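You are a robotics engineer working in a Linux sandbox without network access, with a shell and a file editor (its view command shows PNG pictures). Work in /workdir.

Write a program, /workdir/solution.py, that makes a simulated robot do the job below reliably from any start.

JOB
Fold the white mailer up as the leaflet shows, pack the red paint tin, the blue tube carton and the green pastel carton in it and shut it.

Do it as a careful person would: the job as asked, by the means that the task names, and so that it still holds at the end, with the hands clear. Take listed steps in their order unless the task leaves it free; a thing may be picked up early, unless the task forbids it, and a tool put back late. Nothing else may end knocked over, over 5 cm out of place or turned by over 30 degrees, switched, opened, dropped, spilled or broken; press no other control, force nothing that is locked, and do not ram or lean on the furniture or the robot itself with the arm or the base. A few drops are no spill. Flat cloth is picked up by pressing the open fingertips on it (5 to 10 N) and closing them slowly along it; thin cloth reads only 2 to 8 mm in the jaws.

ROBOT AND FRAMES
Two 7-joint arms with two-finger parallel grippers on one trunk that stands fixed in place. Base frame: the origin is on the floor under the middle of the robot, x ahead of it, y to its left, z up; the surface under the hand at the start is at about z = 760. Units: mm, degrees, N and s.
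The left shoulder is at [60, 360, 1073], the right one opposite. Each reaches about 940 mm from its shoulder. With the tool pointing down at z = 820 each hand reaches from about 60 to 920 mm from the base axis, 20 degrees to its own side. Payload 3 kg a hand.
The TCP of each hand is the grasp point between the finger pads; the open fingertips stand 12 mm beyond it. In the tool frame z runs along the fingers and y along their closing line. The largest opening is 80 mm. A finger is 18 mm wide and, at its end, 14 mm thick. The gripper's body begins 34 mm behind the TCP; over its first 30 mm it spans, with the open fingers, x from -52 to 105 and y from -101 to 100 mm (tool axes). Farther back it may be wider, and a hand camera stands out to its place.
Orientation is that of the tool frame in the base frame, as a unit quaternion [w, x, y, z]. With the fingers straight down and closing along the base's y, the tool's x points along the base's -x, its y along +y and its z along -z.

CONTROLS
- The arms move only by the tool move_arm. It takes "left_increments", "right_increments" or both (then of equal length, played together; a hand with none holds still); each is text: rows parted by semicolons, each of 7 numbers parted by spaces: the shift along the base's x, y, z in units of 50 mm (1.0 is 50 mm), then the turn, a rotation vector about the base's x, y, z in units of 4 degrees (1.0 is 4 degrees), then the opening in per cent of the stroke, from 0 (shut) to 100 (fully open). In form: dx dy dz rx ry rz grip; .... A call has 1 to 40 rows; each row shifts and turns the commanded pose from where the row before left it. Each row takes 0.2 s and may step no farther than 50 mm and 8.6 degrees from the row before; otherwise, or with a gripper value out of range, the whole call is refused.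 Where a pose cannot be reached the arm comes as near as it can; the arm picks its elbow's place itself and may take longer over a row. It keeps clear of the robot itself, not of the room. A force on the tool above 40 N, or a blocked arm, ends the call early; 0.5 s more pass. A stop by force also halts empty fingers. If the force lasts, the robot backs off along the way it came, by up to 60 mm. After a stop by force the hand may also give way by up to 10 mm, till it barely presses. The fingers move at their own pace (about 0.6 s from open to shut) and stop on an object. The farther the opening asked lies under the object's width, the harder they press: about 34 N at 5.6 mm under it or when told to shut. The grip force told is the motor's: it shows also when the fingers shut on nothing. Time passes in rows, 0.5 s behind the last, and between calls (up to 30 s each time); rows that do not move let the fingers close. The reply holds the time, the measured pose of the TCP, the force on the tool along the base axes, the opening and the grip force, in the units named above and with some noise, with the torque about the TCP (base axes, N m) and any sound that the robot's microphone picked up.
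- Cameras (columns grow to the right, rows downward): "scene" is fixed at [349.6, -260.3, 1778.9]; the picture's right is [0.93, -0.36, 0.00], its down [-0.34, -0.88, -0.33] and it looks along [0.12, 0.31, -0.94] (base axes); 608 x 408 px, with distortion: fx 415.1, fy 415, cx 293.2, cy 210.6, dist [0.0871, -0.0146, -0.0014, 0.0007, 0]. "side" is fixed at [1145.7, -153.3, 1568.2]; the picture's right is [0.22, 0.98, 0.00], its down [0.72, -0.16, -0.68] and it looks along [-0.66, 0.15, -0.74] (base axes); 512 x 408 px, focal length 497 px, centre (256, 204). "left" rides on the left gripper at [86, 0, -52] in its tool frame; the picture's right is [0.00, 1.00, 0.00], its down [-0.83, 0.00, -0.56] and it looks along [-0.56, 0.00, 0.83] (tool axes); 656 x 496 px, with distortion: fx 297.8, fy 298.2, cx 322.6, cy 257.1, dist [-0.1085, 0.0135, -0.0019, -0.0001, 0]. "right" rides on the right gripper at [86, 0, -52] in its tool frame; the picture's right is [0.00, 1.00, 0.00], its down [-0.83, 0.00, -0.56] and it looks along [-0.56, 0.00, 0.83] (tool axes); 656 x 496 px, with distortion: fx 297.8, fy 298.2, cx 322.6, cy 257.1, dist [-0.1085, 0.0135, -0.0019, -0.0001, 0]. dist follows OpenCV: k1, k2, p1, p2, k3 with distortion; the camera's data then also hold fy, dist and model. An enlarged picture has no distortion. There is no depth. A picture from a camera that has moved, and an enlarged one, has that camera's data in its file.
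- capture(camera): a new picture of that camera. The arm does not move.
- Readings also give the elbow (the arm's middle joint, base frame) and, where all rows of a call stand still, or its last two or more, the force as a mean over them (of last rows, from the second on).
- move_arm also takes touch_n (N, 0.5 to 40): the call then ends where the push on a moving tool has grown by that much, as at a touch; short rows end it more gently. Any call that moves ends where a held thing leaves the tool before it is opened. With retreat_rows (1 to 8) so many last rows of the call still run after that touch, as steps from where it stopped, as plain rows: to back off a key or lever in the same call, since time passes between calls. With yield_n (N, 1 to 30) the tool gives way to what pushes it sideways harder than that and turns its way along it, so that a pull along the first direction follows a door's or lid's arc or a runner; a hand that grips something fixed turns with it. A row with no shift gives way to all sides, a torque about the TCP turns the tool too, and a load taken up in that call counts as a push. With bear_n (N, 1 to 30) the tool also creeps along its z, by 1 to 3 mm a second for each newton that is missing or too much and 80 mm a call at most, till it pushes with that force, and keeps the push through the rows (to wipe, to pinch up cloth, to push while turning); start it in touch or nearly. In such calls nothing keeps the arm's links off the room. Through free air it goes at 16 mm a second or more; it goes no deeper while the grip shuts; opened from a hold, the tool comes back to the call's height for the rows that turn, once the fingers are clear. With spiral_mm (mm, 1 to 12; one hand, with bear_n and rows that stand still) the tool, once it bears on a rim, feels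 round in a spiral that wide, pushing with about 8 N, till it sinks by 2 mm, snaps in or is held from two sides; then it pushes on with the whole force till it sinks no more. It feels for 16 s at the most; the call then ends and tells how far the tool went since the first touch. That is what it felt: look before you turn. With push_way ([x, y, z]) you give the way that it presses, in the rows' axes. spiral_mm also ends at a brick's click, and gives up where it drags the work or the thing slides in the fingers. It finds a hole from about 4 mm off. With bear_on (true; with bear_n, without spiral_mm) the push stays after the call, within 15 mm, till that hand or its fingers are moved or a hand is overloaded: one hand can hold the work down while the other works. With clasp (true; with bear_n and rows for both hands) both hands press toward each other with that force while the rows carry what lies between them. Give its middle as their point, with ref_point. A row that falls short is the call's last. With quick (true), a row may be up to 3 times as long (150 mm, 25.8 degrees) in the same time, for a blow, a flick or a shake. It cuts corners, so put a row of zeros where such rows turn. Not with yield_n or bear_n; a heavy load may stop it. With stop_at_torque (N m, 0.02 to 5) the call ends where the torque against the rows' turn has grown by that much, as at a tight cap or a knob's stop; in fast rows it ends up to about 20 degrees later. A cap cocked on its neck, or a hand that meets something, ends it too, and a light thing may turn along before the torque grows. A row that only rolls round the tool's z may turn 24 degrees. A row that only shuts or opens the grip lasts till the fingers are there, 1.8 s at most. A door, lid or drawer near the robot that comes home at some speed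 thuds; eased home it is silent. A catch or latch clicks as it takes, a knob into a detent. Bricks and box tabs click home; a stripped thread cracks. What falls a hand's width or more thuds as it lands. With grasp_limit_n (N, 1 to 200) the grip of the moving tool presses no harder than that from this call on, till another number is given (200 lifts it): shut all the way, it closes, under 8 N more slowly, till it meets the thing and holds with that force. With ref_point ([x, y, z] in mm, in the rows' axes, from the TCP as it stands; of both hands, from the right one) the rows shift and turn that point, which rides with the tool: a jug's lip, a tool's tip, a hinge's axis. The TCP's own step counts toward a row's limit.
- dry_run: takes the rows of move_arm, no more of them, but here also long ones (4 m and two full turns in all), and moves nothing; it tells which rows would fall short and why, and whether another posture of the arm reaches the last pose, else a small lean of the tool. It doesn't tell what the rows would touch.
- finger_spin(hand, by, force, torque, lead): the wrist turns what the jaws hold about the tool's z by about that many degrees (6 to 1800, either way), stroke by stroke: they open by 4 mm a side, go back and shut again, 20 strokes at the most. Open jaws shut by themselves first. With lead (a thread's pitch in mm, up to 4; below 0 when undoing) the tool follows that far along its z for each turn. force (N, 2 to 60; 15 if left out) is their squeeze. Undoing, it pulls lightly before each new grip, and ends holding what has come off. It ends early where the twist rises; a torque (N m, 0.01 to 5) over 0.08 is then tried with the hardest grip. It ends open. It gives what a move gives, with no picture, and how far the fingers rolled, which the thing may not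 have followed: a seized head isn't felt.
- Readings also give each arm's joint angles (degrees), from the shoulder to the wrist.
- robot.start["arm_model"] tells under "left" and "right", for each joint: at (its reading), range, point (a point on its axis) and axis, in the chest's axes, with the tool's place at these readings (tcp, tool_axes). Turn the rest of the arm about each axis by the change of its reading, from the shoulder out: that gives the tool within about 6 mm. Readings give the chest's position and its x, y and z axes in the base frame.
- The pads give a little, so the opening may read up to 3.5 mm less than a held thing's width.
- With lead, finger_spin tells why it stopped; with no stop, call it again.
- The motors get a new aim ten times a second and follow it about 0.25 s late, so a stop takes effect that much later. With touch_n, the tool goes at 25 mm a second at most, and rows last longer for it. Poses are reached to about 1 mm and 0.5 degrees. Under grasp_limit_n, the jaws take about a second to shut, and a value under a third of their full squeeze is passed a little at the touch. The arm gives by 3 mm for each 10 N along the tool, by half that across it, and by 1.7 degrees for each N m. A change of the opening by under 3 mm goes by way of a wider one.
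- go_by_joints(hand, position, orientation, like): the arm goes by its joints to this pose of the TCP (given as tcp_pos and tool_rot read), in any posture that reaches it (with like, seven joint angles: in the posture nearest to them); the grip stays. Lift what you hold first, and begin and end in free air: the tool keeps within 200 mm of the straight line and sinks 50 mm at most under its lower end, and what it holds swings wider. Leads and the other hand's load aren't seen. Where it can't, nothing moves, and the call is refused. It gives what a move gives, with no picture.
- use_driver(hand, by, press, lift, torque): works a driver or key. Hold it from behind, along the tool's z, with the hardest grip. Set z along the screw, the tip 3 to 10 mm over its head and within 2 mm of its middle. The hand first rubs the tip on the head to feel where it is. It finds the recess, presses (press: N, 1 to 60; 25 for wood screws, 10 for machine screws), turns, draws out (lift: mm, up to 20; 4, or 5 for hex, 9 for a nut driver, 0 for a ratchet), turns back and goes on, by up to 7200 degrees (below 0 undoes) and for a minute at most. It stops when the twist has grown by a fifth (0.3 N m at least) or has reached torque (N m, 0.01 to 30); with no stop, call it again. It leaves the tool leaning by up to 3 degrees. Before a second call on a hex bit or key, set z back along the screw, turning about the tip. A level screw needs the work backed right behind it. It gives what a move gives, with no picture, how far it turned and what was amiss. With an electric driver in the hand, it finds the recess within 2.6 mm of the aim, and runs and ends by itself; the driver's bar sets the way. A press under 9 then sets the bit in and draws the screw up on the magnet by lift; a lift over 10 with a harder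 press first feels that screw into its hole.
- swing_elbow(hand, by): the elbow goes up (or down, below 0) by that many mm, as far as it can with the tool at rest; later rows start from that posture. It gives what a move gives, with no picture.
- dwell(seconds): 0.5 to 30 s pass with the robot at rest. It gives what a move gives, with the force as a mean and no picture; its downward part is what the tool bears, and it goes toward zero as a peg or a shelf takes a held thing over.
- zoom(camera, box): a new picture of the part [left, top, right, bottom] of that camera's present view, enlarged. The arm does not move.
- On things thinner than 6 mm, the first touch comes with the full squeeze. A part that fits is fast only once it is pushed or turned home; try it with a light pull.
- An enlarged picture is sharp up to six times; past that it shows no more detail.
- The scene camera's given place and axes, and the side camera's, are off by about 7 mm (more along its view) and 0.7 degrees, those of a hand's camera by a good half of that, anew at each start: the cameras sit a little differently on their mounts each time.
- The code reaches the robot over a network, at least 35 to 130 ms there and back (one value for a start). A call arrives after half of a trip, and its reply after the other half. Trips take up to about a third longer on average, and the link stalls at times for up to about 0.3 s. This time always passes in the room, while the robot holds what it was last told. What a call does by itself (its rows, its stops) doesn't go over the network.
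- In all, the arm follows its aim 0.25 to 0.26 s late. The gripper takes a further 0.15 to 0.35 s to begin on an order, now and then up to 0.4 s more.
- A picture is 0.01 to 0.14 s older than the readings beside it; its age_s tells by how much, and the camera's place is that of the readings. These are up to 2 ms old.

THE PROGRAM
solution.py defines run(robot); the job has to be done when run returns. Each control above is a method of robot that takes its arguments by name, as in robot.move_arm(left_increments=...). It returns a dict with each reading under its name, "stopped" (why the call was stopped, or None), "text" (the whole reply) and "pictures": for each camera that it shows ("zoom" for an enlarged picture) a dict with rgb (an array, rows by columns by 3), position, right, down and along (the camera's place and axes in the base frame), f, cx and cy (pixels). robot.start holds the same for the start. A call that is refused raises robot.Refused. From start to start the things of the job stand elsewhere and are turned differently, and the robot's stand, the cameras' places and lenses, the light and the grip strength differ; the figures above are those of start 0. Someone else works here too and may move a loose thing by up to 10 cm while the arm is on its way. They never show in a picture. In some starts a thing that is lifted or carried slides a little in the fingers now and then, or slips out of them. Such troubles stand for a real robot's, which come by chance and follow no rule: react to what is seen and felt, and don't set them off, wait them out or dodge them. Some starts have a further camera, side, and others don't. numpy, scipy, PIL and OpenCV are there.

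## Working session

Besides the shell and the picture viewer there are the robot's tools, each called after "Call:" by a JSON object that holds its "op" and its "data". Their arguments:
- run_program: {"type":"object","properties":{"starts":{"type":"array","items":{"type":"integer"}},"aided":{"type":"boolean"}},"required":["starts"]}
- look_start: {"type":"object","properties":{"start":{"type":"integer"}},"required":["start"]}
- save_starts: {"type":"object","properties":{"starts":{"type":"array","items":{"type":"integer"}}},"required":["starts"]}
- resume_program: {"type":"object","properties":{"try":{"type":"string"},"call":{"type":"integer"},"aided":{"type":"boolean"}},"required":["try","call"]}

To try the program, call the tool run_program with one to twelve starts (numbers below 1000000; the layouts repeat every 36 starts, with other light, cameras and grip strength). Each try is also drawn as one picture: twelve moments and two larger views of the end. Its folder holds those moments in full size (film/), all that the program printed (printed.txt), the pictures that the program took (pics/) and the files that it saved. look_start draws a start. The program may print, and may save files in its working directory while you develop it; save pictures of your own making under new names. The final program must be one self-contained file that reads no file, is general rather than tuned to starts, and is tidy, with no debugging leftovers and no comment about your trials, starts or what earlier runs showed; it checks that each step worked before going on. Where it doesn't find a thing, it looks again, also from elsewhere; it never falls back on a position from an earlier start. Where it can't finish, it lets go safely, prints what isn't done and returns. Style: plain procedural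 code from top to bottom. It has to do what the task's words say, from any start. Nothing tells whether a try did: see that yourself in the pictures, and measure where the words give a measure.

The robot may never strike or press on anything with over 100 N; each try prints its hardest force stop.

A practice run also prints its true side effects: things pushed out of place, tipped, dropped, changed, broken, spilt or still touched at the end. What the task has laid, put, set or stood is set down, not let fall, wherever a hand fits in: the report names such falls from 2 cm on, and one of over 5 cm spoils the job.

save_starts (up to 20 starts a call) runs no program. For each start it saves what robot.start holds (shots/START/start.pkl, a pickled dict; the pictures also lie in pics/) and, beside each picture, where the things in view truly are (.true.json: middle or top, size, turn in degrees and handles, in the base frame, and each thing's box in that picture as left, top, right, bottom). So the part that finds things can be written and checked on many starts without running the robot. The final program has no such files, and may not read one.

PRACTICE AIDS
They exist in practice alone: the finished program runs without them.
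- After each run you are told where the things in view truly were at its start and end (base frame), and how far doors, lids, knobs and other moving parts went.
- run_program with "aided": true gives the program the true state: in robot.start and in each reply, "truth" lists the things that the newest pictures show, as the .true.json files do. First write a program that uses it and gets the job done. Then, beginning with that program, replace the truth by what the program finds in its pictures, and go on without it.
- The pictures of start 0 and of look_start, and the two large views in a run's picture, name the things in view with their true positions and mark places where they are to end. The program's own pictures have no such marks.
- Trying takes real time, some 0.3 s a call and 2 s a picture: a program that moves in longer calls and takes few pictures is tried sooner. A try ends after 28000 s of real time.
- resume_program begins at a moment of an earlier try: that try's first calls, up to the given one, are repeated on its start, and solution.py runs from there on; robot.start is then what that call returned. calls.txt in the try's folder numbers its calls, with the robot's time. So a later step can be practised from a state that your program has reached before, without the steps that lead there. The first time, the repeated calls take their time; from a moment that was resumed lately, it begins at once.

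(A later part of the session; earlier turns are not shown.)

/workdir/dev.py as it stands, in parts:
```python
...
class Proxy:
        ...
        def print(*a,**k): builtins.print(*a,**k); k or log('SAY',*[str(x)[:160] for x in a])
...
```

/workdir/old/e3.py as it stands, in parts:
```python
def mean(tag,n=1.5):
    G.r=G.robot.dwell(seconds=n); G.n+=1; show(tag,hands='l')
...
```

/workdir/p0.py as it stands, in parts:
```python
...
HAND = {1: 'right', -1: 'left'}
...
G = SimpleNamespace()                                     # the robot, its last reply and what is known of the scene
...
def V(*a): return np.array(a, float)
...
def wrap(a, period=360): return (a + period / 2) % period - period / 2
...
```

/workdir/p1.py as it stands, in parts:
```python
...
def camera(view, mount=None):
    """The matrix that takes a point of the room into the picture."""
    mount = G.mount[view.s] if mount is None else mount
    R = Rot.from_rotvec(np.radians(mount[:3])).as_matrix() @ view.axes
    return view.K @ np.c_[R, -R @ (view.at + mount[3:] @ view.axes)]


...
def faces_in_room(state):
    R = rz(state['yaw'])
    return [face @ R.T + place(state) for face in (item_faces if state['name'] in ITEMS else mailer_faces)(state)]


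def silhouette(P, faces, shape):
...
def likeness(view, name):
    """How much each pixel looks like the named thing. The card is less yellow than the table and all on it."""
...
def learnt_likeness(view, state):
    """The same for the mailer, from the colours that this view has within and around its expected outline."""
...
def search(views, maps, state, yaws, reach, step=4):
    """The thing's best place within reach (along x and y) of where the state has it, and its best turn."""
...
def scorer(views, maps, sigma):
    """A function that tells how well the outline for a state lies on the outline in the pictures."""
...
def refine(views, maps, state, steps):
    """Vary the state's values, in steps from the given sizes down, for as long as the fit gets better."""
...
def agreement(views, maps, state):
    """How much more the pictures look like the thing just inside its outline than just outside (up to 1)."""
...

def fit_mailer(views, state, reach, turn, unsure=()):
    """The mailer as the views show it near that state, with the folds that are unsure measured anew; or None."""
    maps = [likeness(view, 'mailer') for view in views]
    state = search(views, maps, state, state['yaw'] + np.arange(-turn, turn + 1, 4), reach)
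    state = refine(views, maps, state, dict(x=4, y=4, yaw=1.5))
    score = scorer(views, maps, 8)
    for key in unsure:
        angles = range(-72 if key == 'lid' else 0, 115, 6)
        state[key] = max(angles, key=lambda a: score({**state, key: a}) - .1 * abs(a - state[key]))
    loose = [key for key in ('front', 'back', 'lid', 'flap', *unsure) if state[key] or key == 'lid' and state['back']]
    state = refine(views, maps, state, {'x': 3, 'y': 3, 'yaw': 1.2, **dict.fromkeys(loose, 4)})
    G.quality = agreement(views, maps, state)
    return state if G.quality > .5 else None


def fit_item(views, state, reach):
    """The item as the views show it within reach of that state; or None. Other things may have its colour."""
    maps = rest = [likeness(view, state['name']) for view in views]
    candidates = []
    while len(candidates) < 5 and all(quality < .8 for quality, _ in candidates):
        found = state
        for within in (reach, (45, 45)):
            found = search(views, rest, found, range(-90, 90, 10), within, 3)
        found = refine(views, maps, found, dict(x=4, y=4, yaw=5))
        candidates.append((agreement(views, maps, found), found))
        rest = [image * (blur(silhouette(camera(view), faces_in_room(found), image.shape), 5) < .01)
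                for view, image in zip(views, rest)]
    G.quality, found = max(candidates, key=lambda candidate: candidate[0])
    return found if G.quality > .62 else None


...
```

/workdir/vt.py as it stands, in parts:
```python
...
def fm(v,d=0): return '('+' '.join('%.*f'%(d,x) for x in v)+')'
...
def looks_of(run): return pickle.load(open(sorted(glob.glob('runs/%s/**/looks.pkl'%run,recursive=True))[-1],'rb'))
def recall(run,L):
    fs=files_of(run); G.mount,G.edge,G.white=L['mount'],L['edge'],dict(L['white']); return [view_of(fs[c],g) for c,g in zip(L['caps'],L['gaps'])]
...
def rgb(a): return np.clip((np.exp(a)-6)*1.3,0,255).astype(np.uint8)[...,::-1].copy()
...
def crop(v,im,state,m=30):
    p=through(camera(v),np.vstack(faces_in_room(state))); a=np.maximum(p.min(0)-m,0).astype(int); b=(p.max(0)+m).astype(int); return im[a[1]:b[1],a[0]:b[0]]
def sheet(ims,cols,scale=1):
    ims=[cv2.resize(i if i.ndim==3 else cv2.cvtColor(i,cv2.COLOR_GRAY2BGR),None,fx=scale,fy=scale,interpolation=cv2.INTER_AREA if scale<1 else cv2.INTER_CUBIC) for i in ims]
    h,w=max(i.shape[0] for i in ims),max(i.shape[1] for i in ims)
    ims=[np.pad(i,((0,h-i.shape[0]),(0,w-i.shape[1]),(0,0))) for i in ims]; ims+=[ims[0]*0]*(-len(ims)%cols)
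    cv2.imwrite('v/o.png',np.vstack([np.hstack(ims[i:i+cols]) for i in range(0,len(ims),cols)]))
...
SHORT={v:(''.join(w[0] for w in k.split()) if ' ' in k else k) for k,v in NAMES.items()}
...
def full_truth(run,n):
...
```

View /workdir/v/o.png

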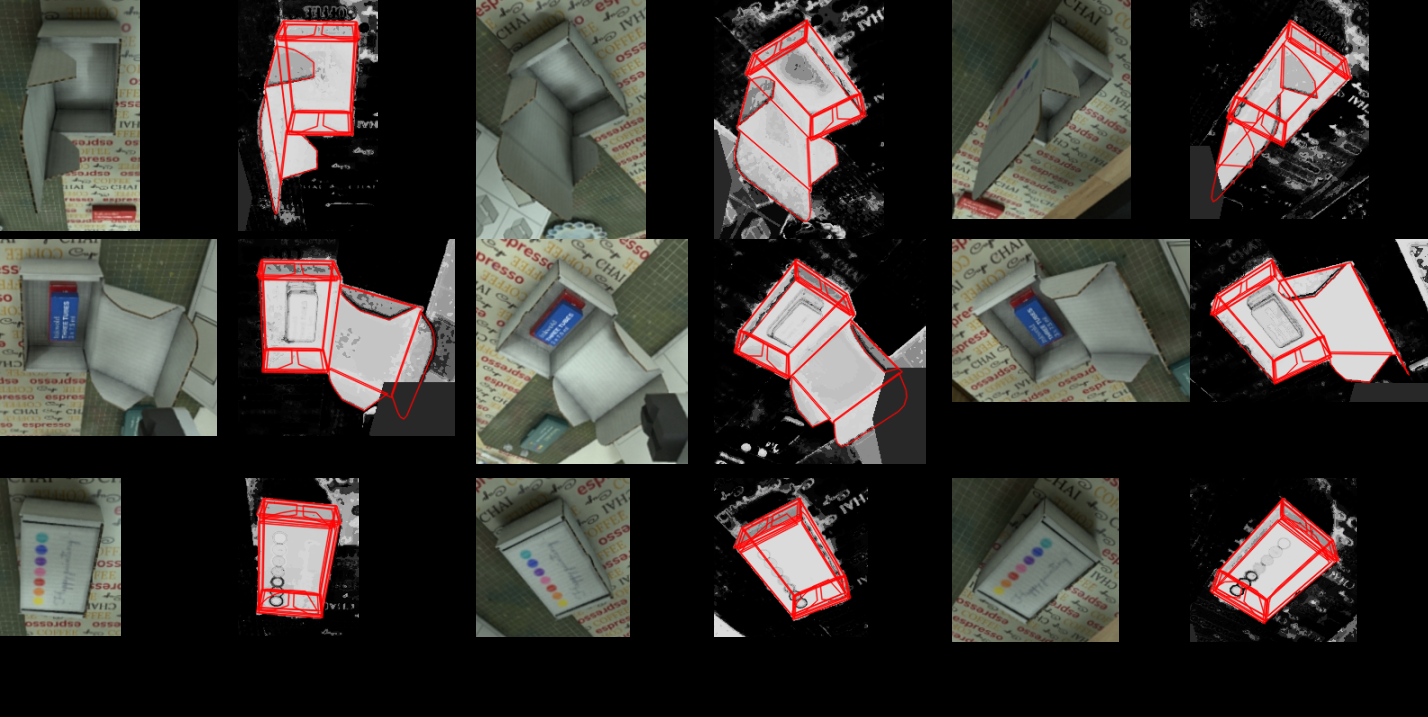

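```bash
cd /workdir; python3 - <<'E'
s=open('/workdir/p1.py').read()
a=s.index('def fit_mailer('); b=s.index('def fit_item(')
s=s[:a]+'''def fit_mailer(views, state, reach, turn, unsure=()):
    """The mailer as the views show it near that state, with the folds that are unsure measured anew; or None."""
    maps = [learnt_likeness(view, state) if reach[0] < 100 else likeness(view, 'mailer') for view in views]
    state = search(views, maps, state, state['yaw'] + np.arange(-turn, turn + 1, 4), reach)
    for _ in range(2):
        maps = [learnt_likeness(view, state) for view in views]
        state = refine(views, maps, state, dict(x=4, y=4, yaw=1.5))
        score = scorer(views, maps, 8)
        for key in unsure:
            angles = range(-72 if key == 'lid' else 0, 115, 6)
            state[key] = max(angles, key=lambda a: score({**state, key: a}) - .1 * abs(a - state[key]))
        loose = [key for key in ('front', 'back', 'lid', 'flap') if state[key]] + list(unsure)
        state = refine(views, maps, state, {'x': 3, 'y': 3, 'yaw': 1.2, **dict.fromkeys(loose, 4)})
    G.quality = agreement(views, maps, state)
    return state if G.quality > .45 else None


'''+s[b:]
open('/workdir/p1.py','w').write(s)
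E
cat > t5.py <<'E'
from vt import *
sub=[int(c) for c in sys.argv[1]]; rng=np.random.default_rng(0); E=[]
for run in sys.argv[2:]:
    last=None
    for L in looks_of(run):
        if L['kind']!='mailer' or len(L['caps'])!=6: continue
        vs=recall(run,L); vs=[vs[k] for k in sub]; T=full_truth(run,L['n']); un=list(L['args'][2])
        if T['back']<30 and rng.random()<.6: continue
        pr={k:(v if k=='name' else 0 if abs(v)<3 else v+rng.uniform(-3,3)) for k,v in T.items()}; pr.update(x=T['x']+rng.uniform(-8,8),y=T['y']+rng.uniform(-8,8),yaw=T['yaw']+rng.uniform(-2,2))
        if last: un+=[k for k in T if k[0] in('front ear','back ear') and T[k]-last[k]>40]
        if any(k[0]=='back ear' for k in un): un.insert(0,'back'); pr['back']=66
        last=T; t=time.time(); r=fit_mailer(vs,pr,(40,40),8,un)
        if not r: print(run[4:],L['n'],'NONE q%.2f'%G.quality); continue
        e=V(r['x']-T['x'],r['y']-T['y'],wrap(r['yaw']-T['yaw'])); E.append(e)
        print(L['n'],'%.2f'%G.quality,fm(e,1),*['%s%.0f/%.0f'%(SHORT[k],r[k],T[k]) for k in SHORT if k in un or abs(r[k]-T[k])>5],end=' | ',flush=True)
    print()
print('t%.0f'%(time.time()-t),'mean',fm(np.mean(E,0),1),'rms',fm(np.sqrt(np.mean(np.square(E),0)),1),'max',fm(np.abs(E).max(0),1))
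E
(python3 t5.py 01 034_start1 034_start6 034_start28 > v/a.log 2>&1 &  python3 t5.py 2345 034_start1 034_start6 034_start28 > v/b.log 2>&1; wait); cat v/a.log; echo; cat v/b.log
```

```text
80 0.93 (0.5 1.6 -0.3) | 96 0.92 (0.1 2.0 -0.1) | 128 0.90 (0.4 1.5 -0.2) | 153 0.85 (-0.9 0.5 -0.3) bw84/86 | 166 0.86 (-0.9 -0.0 -0.1) | 193 0.73 (0.8 0.2 -0.4) bw72/68 rfe102/89 rbe105/96 | 218 0.76 (-2.0 0.2 -0.2) bw66/66 lfe104/85 lbe96/93 | 249 0.78 (2.1 -1.2 -0.8) low91/90 | 280 0.70 (8.5 1.7 -0.8) fw82/88 row91/90 | 301 0.82 (-1.4 1.5 0.4) fw97/90 llw93/88 | 322 0.82 (-1.4 1.7 0.4) rlw89/91 | 342 0.68 (-1.6 1.6 0.0) fw96/90 lid-48/-53 tf60/58 | 366 0.69 (2.3 2.2 -0.7) | 413 0.65 (-0.6 2.6 -0.7) | 437 0.60 (2.4 2.7 -0.8) | 471 0.56 (-7.4 3.0 0.2) fw100/90 lid6/7 tf81/73 | 504 0.73 (2.1 3.3 0.0) lid93/91 | 
74 0.89 (0.5 -0.9 -0.1) | 94 0.87 (0.4 -1.3 -0.4) fw80/79 | 132 0.78 (-1.5 -1.0 -0.0) bw90/86 | 145 0.78 (0.6 -0.9 -0.8) | 170 0.83 (-0.4 -0.3 -0.1) bw66/66 rfe98/90 rbe94/89 | 195 0.81 (-0.1 0.0 -0.1) bw66/66 lfe101/91 lbe102/94 | 222 0.80 (-0.4 0.1 -0.9) fw82/89 low53/51 | 250 0.79 (1.1 -0.3 -0.6) low52/50 | 278 0.79 (-1.2 -1.1 -0.1) low51/50 | 
58 0.91 (1.7 0.1 0.1) | 75 0.92 (1.1 0.2 0.2) | 93 0.93 (1.7 -0.5 -0.1) | 147 0.89 (1.8 -0.6 0.3) fw82/80 | 160 0.95 (0.7 -0.9 0.2) | 188 0.88 (-0.2 -0.8 0.4) bw78/77 | 201 0.81 (0.2 0.2 0.4) | 227 0.72 (0.7 0.7 0.3) bw60/60 rfe109/93 rbe92/87 | 252 0.72 (1.2 0.2 0.3) bw60/60 lfe78/88 lbe94/89 | 283 0.79 (0.6 0.2 0.5) low52/50 | 311 0.83 (1.6 -0.4 0.5) low51/50 | 341 0.81 (1.3 -1.9 -0.1) low48/49 | 
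t1 mean (0.4 0.4 -0.1) rms (2.2 1.4 0.4) max (8.5 3.3 0.9)

80 0.96 (0.5 1.6 -0.3) | 96 0.95 (-0.4 2.0 -0.1) | 128 0.90 (0.8 1.5 -0.2) | 153 0.75 (-1.1 0.6 -0.4) bw84/86 | 166 0.71 (-0.9 -0.5 -0.1) | 193 0.77 (-0.5 -0.1 -0.1) bw70/68 rfe97/89 rbe99/96 | 218 0.78 (-0.6 -0.3 -0.2) bw66/66 lfe95/85 lbe98/93 | 249 0.73 (-1.5 0.6 0.1) low90/90 | 280 0.69 (-0.5 2.4 -0.2) row91/90 | 301 0.70 (-1.2 1.8 0.4) llw92/88 | 322 0.71 (-0.6 1.3 0.0) rlw90/91 | 342 0.74 (-2.3 0.7 -0.4) fw95/90 lid-52/-53 tf60/58 | 366 0.67 (3.4 2.0 -0.6) | 413 0.71 (-4.3 1.2 -0.7) fw97/90 | 437 0.68 (-4.6 1.7 -0.5) fw98/90 | 471 0.72 (-2.0 1.4 0.1) lid12/7 | 504 0.79 (-0.6 1.0 -0.3) lid95/91 | 
74 0.94 (0.4 -0.7 -0.1) | 94 0.92 (0.1 -1.0 -0.4) fw80/79 | 132 0.79 (-0.4 -2.0 0.1) bw90/86 | 145 0.70 (-0.7 -0.9 -0.5) | 170 0.80 (-0.1 -0.6 -0.1) bw66/66 rfe97/90 rbe93/89 | 195 0.80 (-0.3 0.2 -0.3) bw66/66 lfe99/91 lbe101/94 | 222 0.79 (-0.1 -0.8 -1.0) fw82/89 low52/51 | 250 0.77 (0.2 -0.8 -0.8) low52/50 | 278 0.76 (-1.7 -0.4 -0.1) low52/50 | 
58 0.95 (1.8 -0.0 0.2) | 75 0.95 (2.1 0.2 0.2) | 93 0.94 (1.7 0.0 -0.1) | 147 0.92 (1.9 -1.3 0.3) fw84/80 | 160 0.92 (0.9 -0.7 0.2) | 188 0.85 (0.7 0.0 0.3) bw78/77 | 201 0.73 (0.4 -0.5 0.7) | 227 0.75 (0.9 0.7 0.4) bw60/60 rfe100/93 rbe92/87 | 252 0.75 (1.3 0.3 0.4) bw60/60 lfe92/88 lbe93/89 | 283 0.70 (1.7 0.6 0.3) low52/50 | 311 0.70 (1.7 0.4 0.3) low51/50 | 341 0.70 (-0.2 -0.8 0.3) low48/49 | 
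t2 mean (-0.1 0.3 -0.1) rms (1.6 1.1 0.4) max (4.6 2.4 1.0)
```

```bash
cd /workdir; python3 - <<'E'
s=open('/workdir/p1.py').read()
s=s.replace("""        loose = [key for key in ('front', 'back', 'lid', 'flap') if state[key]] + list(unsure)
""","""        walls = () if max(state['outer', s] for s in HAND) > 80 else ('front', 'back')
        loose = [key for key in (*walls, 'lid', 'flap') if state[key]] + list(unsure)
""")
open('/workdir/p1.py','w').write(s)
s=open('/workdir/t5.py').read()
s=s.replace("        if last: un","        if max(T['outer',s] for s in HAND)>80: pr.update(front=89,back=89)\n        if last: un")
open('/workdir/t5.py','w').write(s)
E
(python3 t5.py 012345 034_start1 > v/a.log 2>&1 &  python3 t5.py 2345 034_start1 > v/b.log 2>&1; wait); cat v/a.log; echo; cat v/b.log
```

```text
80 0.95 (0.5 1.6 -0.3) | 96 0.94 (-0.4 2.0 -0.1) | 128 0.90 (0.8 1.5 -0.2) | 153 0.79 (-1.0 0.6 -0.5) bw84/86 | 166 0.75 (-0.1 -0.4 -0.2) | 193 0.75 (0.4 0.0 -0.3) bw72/68 rfe102/89 rbe102/96 | 218 0.77 (-0.9 0.4 -0.2) bw66/66 lfe96/85 lbe97/93 | 249 0.74 (0.5 -0.3 -0.2) low90/90 | 280 0.72 (2.2 1.7 -0.1) row92/90 | 301 0.69 (-2.1 1.5 0.7) llw93/88 | 322 0.71 (2.9 1.3 0.0) rlw90/91 | 342 0.70 (1.4 1.7 -0.7) lid-54/-53 tf61/58 | 366 0.70 (1.7 1.7 -0.6) | 413 0.69 (1.5 1.9 -0.5) | 437 0.66 (2.3 1.8 -0.7) | 471 0.70 (1.5 1.2 0.1) lid12/7 | 504 0.70 (-2.0 1.2 -0.4) lid124/91 | 
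t3 mean (0.5 1.1 -0.2) rms (1.5 1.4 0.4) max (2.9 2.0 0.7)

80 0.96 (0.5 1.6 -0.3) | 96 0.95 (-0.4 2.0 -0.1) | 128 0.90 (0.8 1.5 -0.2) | 153 0.75 (-1.1 0.6 -0.4) bw84/86 | 166 0.71 (-0.9 -0.5 -0.1) | 193 0.77 (-0.5 -0.1 -0.1) bw70/68 rfe97/89 rbe99/96 | 218 0.78 (-0.6 -0.3 -0.2) bw66/66 lfe95/85 lbe98/93 | 249 0.72 (-0.4 0.1 -0.3) low90/90 | 280 0.69 (0.2 2.4 -0.1) row91/90 | 301 0.69 (-1.4 1.8 0.4) llw92/88 | 322 0.70 (0.1 1.1 -0.0) rlw91/91 | 342 0.72 (1.1 1.4 -0.6) lid-54/-53 tf57/58 | 366 0.68 (3.3 1.6 -0.5) | 413 0.71 (0.7 1.2 -0.2) | 437 0.64 (4.4 1.9 -0.7) | 471 0.69 (1.3 0.5 -0.4) lid12/7 | 504 0.71 (-2.4 1.7 -0.3) lid118/91 | 
t2 mean (0.3 1.1 -0.2) rms (1.6 1.4 0.3) max (4.4 2.4 0.7)
```

```bash
cd /workdir; cat > t3.py <<'E'
from vt import *
ims=[]
for spec in sys.argv[3:]:
    run,n,ks=spec.split(':'); L=[l for l in looks_of(run) if l['n']==int(n)][0]; vs=recall(run,L); st=full_truth(run,L['n']); print({SHORT.get(k,k):v for k,v in st.items() if k in('x','y','yaw','front','back','lid','flap')})
    for k in ks:
        v=vs[int(k)]; m=learnt_likeness(v,st); s=silhouette(camera(v),faces_in_room(st),m.shape)
        im=(np.dstack([m,m,s])*255*v.seen[...,None]).astype(np.uint8)
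        ims+=[crop(v,rgb(v.colours),st,12),crop(v,im,st,12)]
sheet(ims,int(sys.argv[2]),float(sys.argv[1]))
E
python3 t3.py 1.6 4 034_start1:437:2345
```

```text
{'fw': 89.9, 'bw': 87.0, 'lid': -52.6, 'tf': 58.3, 'x': 545.0, 'y': -10.0, 'yaw': -91.0}
```

View /workdir/v/o.png

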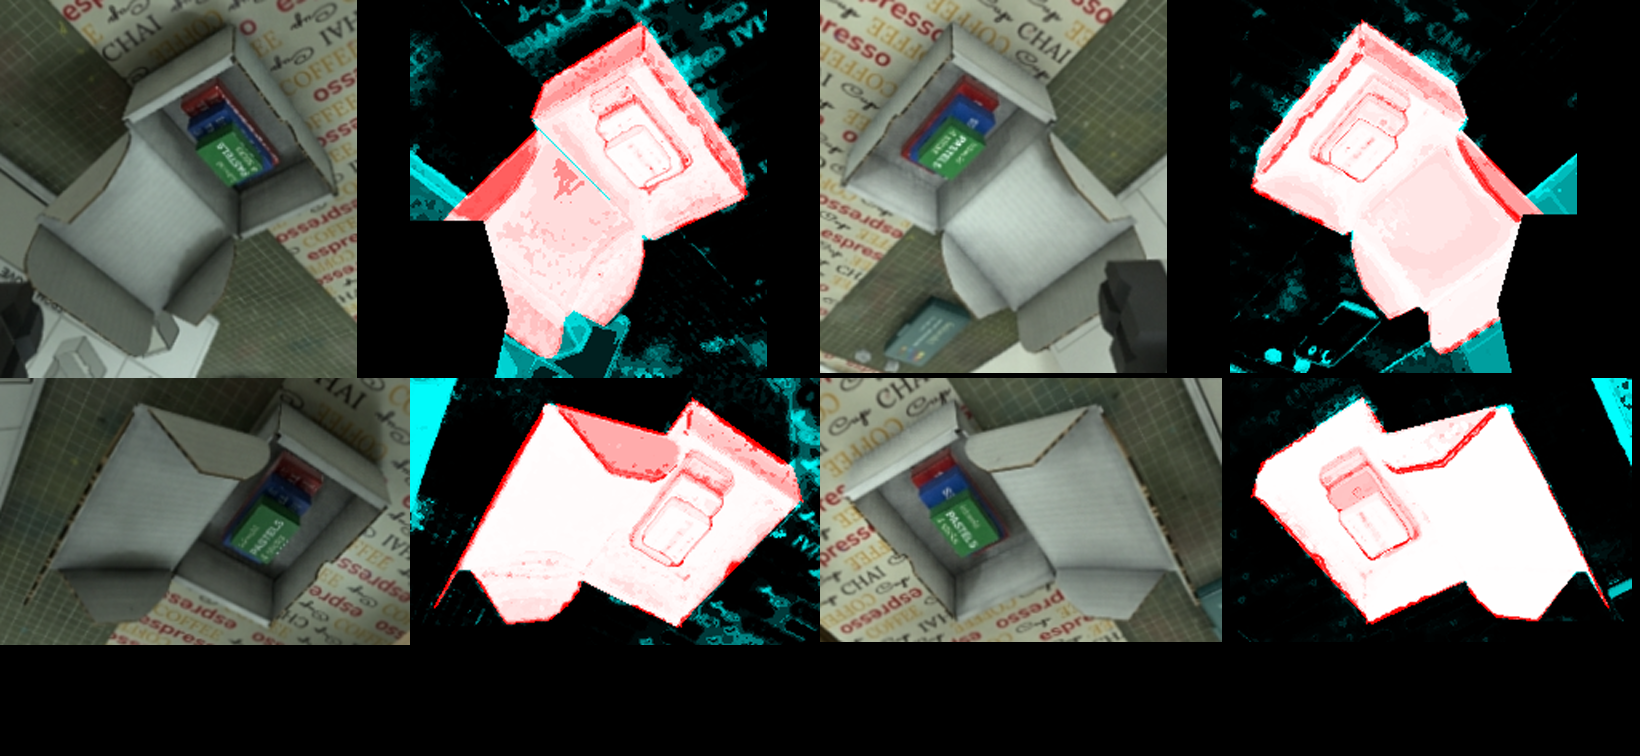

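```bash
cd /workdir && wc p0.py p1.py p2.py p3.py dev.py && cat p0.py
```

```text
  190  1208  8501 p0.py
  334  2382 17464 p1.py
  112   687  5048 p2.py
  363  2825 18107 p3.py
   91   521  6420 dev.py
 1090  7623 55540 total
"""Fold the white mailer as its leaflet shows, pack the tin and the two cartons in it and shut it.

A hand is named by s: 1 is the right one, -1 the left one. The mailer's frame has its origin under the middle of its
floor, x along its long side, y toward the lid and z up. For the left hand x is mirrored, so that one routine serves
both sides. Lengths are in mm, angles in degrees, forces in N.
"""
import re
from itertools import combinations, product
from types import SimpleNamespace

import cv2
import numpy as np
from scipy.ndimage import gaussian_filter
from scipy.optimize import least_squares
from scipy.spatial.transform import Rotation as Rot

TABLE = 760
HAND = {1: 'right', -1: 'left'}
ITEMS = {'red paint tin': (110, 44, 18), 'blue tube carton': (82, 42, 17), 'green pastel carton': (52, 40, 17)}
DOWN = np.diag([-1., 1, -1])                              # the tool pointing down, its camera toward the robot
UPRIGHT = np.array([[0., -1, 0], [-1, 0, 0], [0, 0, -1]])  # the same in the mailer's frame
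STAY = (None, None, None)                                 # a waypoint is (position, axes, opening); None keeps it
# Postures of the arms. The wrists work best with the elbows out, but a wall may stand close by on the right.
UP, ASLANT, OUT = [8, 0, 5, 138, 0, 43, -32], [-76, 25, 91, 135, -33, 50, -8], [-75, 40, 92, 133, -48, 59, 2]
LINE = 80                                                 # so the mailer is finished this far to the left
G = SimpleNamespace()                                     # the robot, its last reply and what is known of the scene


class Mishap(Exception):
    """This attempt at a step has gone wrong."""


class Unfinished(Exception):
    """The job cannot be finished."""


# ---------------------------------------------------------------- geometry

def V(*a): return np.array(a, float)
def sin(a): return np.sin(np.radians(a))
def cos(a): return np.cos(np.radians(a))
def rx(a): return Rot.from_euler('x', a, degrees=True).as_matrix()
def ry(a): return Rot.from_euler('y', a, degrees=True).as_matrix()
def rz(a): return Rot.from_euler('z', a, degrees=True).as_matrix()
def wrap(a, period=360): return (a + period / 2) % period - period / 2
def place(state): return V(state['x'], state['y'], TABLE)
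def mailer_axes(): return rz(G.box['yaw'])


def pose(s, p, spin=0, tx=0, ty=0, at=(0, 0, 0), grip=None):
    """The waypoint that puts a point of the fingers at p in the mailer's frame.

    The point lies at `at` from the middle of the fingertips, before the hand leans. With spin 0 the jaws close along
    x and the camera is to the front; with 90 they close along y and the camera is outward. The hand's top leans to
    the front by tx and outward by ty.
    """
    frame, lean = mailer_axes() @ np.diag([s, 1., 1]), rx(tx) @ ry(ty)
    tcp = V(*p) + lean @ (V(0, 0, 12) - at)
    return place(G.box) + frame @ tcp, frame @ lean @ rz(spin) @ UPRIGHT @ np.diag([1., s, 1]), grip


def beside(s, p, pitch=0, at=(0, 0, 0), grip=None):
    """The same for a hand that lies on its side, pointing inward with its camera up."""
    return pose(s, p, -90, pitch, 75, at, grip)


def finger_point(s, at, spin=0):
    """Where the hand, as commanded, has that point of its fingers, in the mailer's frame."""
    p, R, _ = G.aim[s]
    offset = R @ np.diag([1., s, 1]) @ UPRIGHT.T @ (rz(-spin) @ at - (0, 0, 12))
    return mailer_axes().T @ (p + offset - place(G.box)) * (s, 1, 1)


def way(s, d): return mailer_axes() @ V(s * d[0], d[1], d[2])
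def shift(s, d): return G.aim[s][0] + way(s, d), None, None
def opening(mm): return None, None, mm


# ---------------------------------------------------------------- moving the arms

def reading(s, name): return np.array(G.reply[HAND[s] + '_' + name], float)
def width(s): return float(reading(s, 'gripper_width'))
def force(s): return reading(s, 'wrist_force')


def take_aim_from_readings(s, grip):
    """The commanded pose is the measured one, less what the arm gives under its load."""
    R, F = Rot.from_quat(np.roll(reading(s, 'tool_rot'), -1)).as_matrix(), force(s)
    G.aim[s] = reading(s, 'tcp_pos') - .15 * F - .15 * R[:, 2] * (R[:, 2] @ F), R, grip


def interpolate(now, waypoints, step, turn):
    poses = []
    for waypoint in waypoints:
        p, R, grip = goal = [old if new is None else new for old, new in zip(now, waypoint)]
        spin = Rot.from_matrix(R @ now[1].T).as_rotvec()
        n = max(1, int(np.ceil(max(np.linalg.norm(p - now[0]) / step, np.degrees(np.linalg.norm(spin)) / turn) - 1e-6)))
        poses += [(now[0] + (p - now[0]) * k / n, Rot.from_rotvec(spin * k / n).as_matrix() @ now[1], grip)
                  for k in range(1, n + 1)]
        now = goal
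    return poses


def as_rows(now, poses):
    rows = []
    for before, (p, R, grip) in zip([now] + poses, poses):
        spin = np.degrees(Rot.from_matrix(R @ before[1].T).as_rotvec())
        rows.append(' '.join('%.5f' % x for x in [*(p - before[0]) / 50, *spin / 4, grip / .8]))
    return ';'.join(rows)


def both(paths, step=40, turn=8, carrying=False, **options):
    """Take the hands through their waypoints together. Tells whether a touch that was asked for ended the move."""
    poses = {s: interpolate(G.aim[s], path, step, turn) for s, path in paths.items()}
    length = max(map(len, poses.values()))
    poses = {s: path + path[-1:] * (length - len(path)) for s, path in poses.items()}
    G.reply = G.robot.move_arm(**{HAND[s] + '_increments': as_rows(G.aim[s], poses[s][:40]) for s in poses}, **options)
    G.clicks += G.reply.get('heard', '').count('click')
    stopped, short = G.reply['stopped'] or '', 'out of reach' in G.reply['text']
    row = re.search(r'row (\d+)', stopped)
    done = int(row.group(1)) if row else min(length, 40)
    for s in poses:
        G.aim[s] = poses[s][done - 1]
        astray = np.linalg.norm(force(s)) < 2 < np.linalg.norm(reading(s, 'tcp_pos') - G.aim[s][0])
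        if stopped or short or astray or 'bear_n' in options:
            take_aim_from_readings(s, G.aim[s][2])
    if 'left the tool' in stopped:
        if carrying:
            raise Mishap('what the hand held slipped out')
        done -= 1
    elif stopped and 'touch_n' in options:
        return True
    elif stopped:
        raise Mishap(stopped)
    return done < length and both({s: poses[s][done:] for s in poses}, step, turn, carrying, **options)


def move(s, *waypoints, **options):
    return both({s: waypoints}, **options)


def take_posture(s, waypoint, joints):
    quaternion = np.roll(Rot.from_matrix(waypoint[1]).as_quat(), 1)
    G.reply = G.robot.go_by_joints(hand=HAND[s], position=list(waypoint[0]), orientation=list(quaternion), like=joints)
    take_aim_from_readings(s, G.aim[s][2])


def home(*hands, elbows=None):
    """Take the hands to their own sides, and the arms into the posture last asked for."""
    G.elbows = elbows or G.elbows
    rest = {s: (V(540, G.line - 250 * s, TABLE + 200), rz(45 * s) @ DOWN, None) for s in hands}
    upright = {s: [rest[s]] for s in hands if G.aim[s][1][2, 2] < -.5}
    if upright:
        both(upright)
    for s in hands:
        if np.abs(reading(s, 'joint angles') - G.elbows).max() > 12:
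            take_posture(s, rest[s], G.elbows)


def lie_down(s):
    take_posture(s, beside(s, (210, 20, 170)), [-10, 35, 20, 125, 85, 60, 25])


def press(s, newtons):
    """Bear down with this force until the hand next moves."""
    for push in (5, newtons, newtons, newtons):
        move(s, *[STAY] * 4, bear_n=push, push_way=[0, 0, -1], bear_on=True)
        if push == newtons and force(s)[2] > .7 * newtons:
            return
    raise Mishap('the hand finds nothing to bear on')


def back_off():
    """Let go of whatever is held or touched, and take both hands clear."""
    for s in sorted(HAND, key=lambda s: -G.aim[s][0][2]):
        for leg in ('open', 'draw back', 'rise', 'home'):
            p, R, _ = G.aim[s]
            try:
                if leg == 'open':
                    move(s, opening(min(80, width(s) + 16)), STAY, grasp_limit_n=200)
                elif leg == 'draw back' and p[2] < TABLE + 190:
                    move(s, (p - 70 * R[:, 2], None, None), step=15)
                elif leg == 'rise' and p[2] < TABLE + 260:
                    move(s, (V(p[0], p[1] - 50 * s, TABLE + 260), None, None), step=20)
                elif leg == 'home':
                    home(s)
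            except (Mishap, G.robot.Refused) as trouble:
                print('While backing off:', trouble)
```

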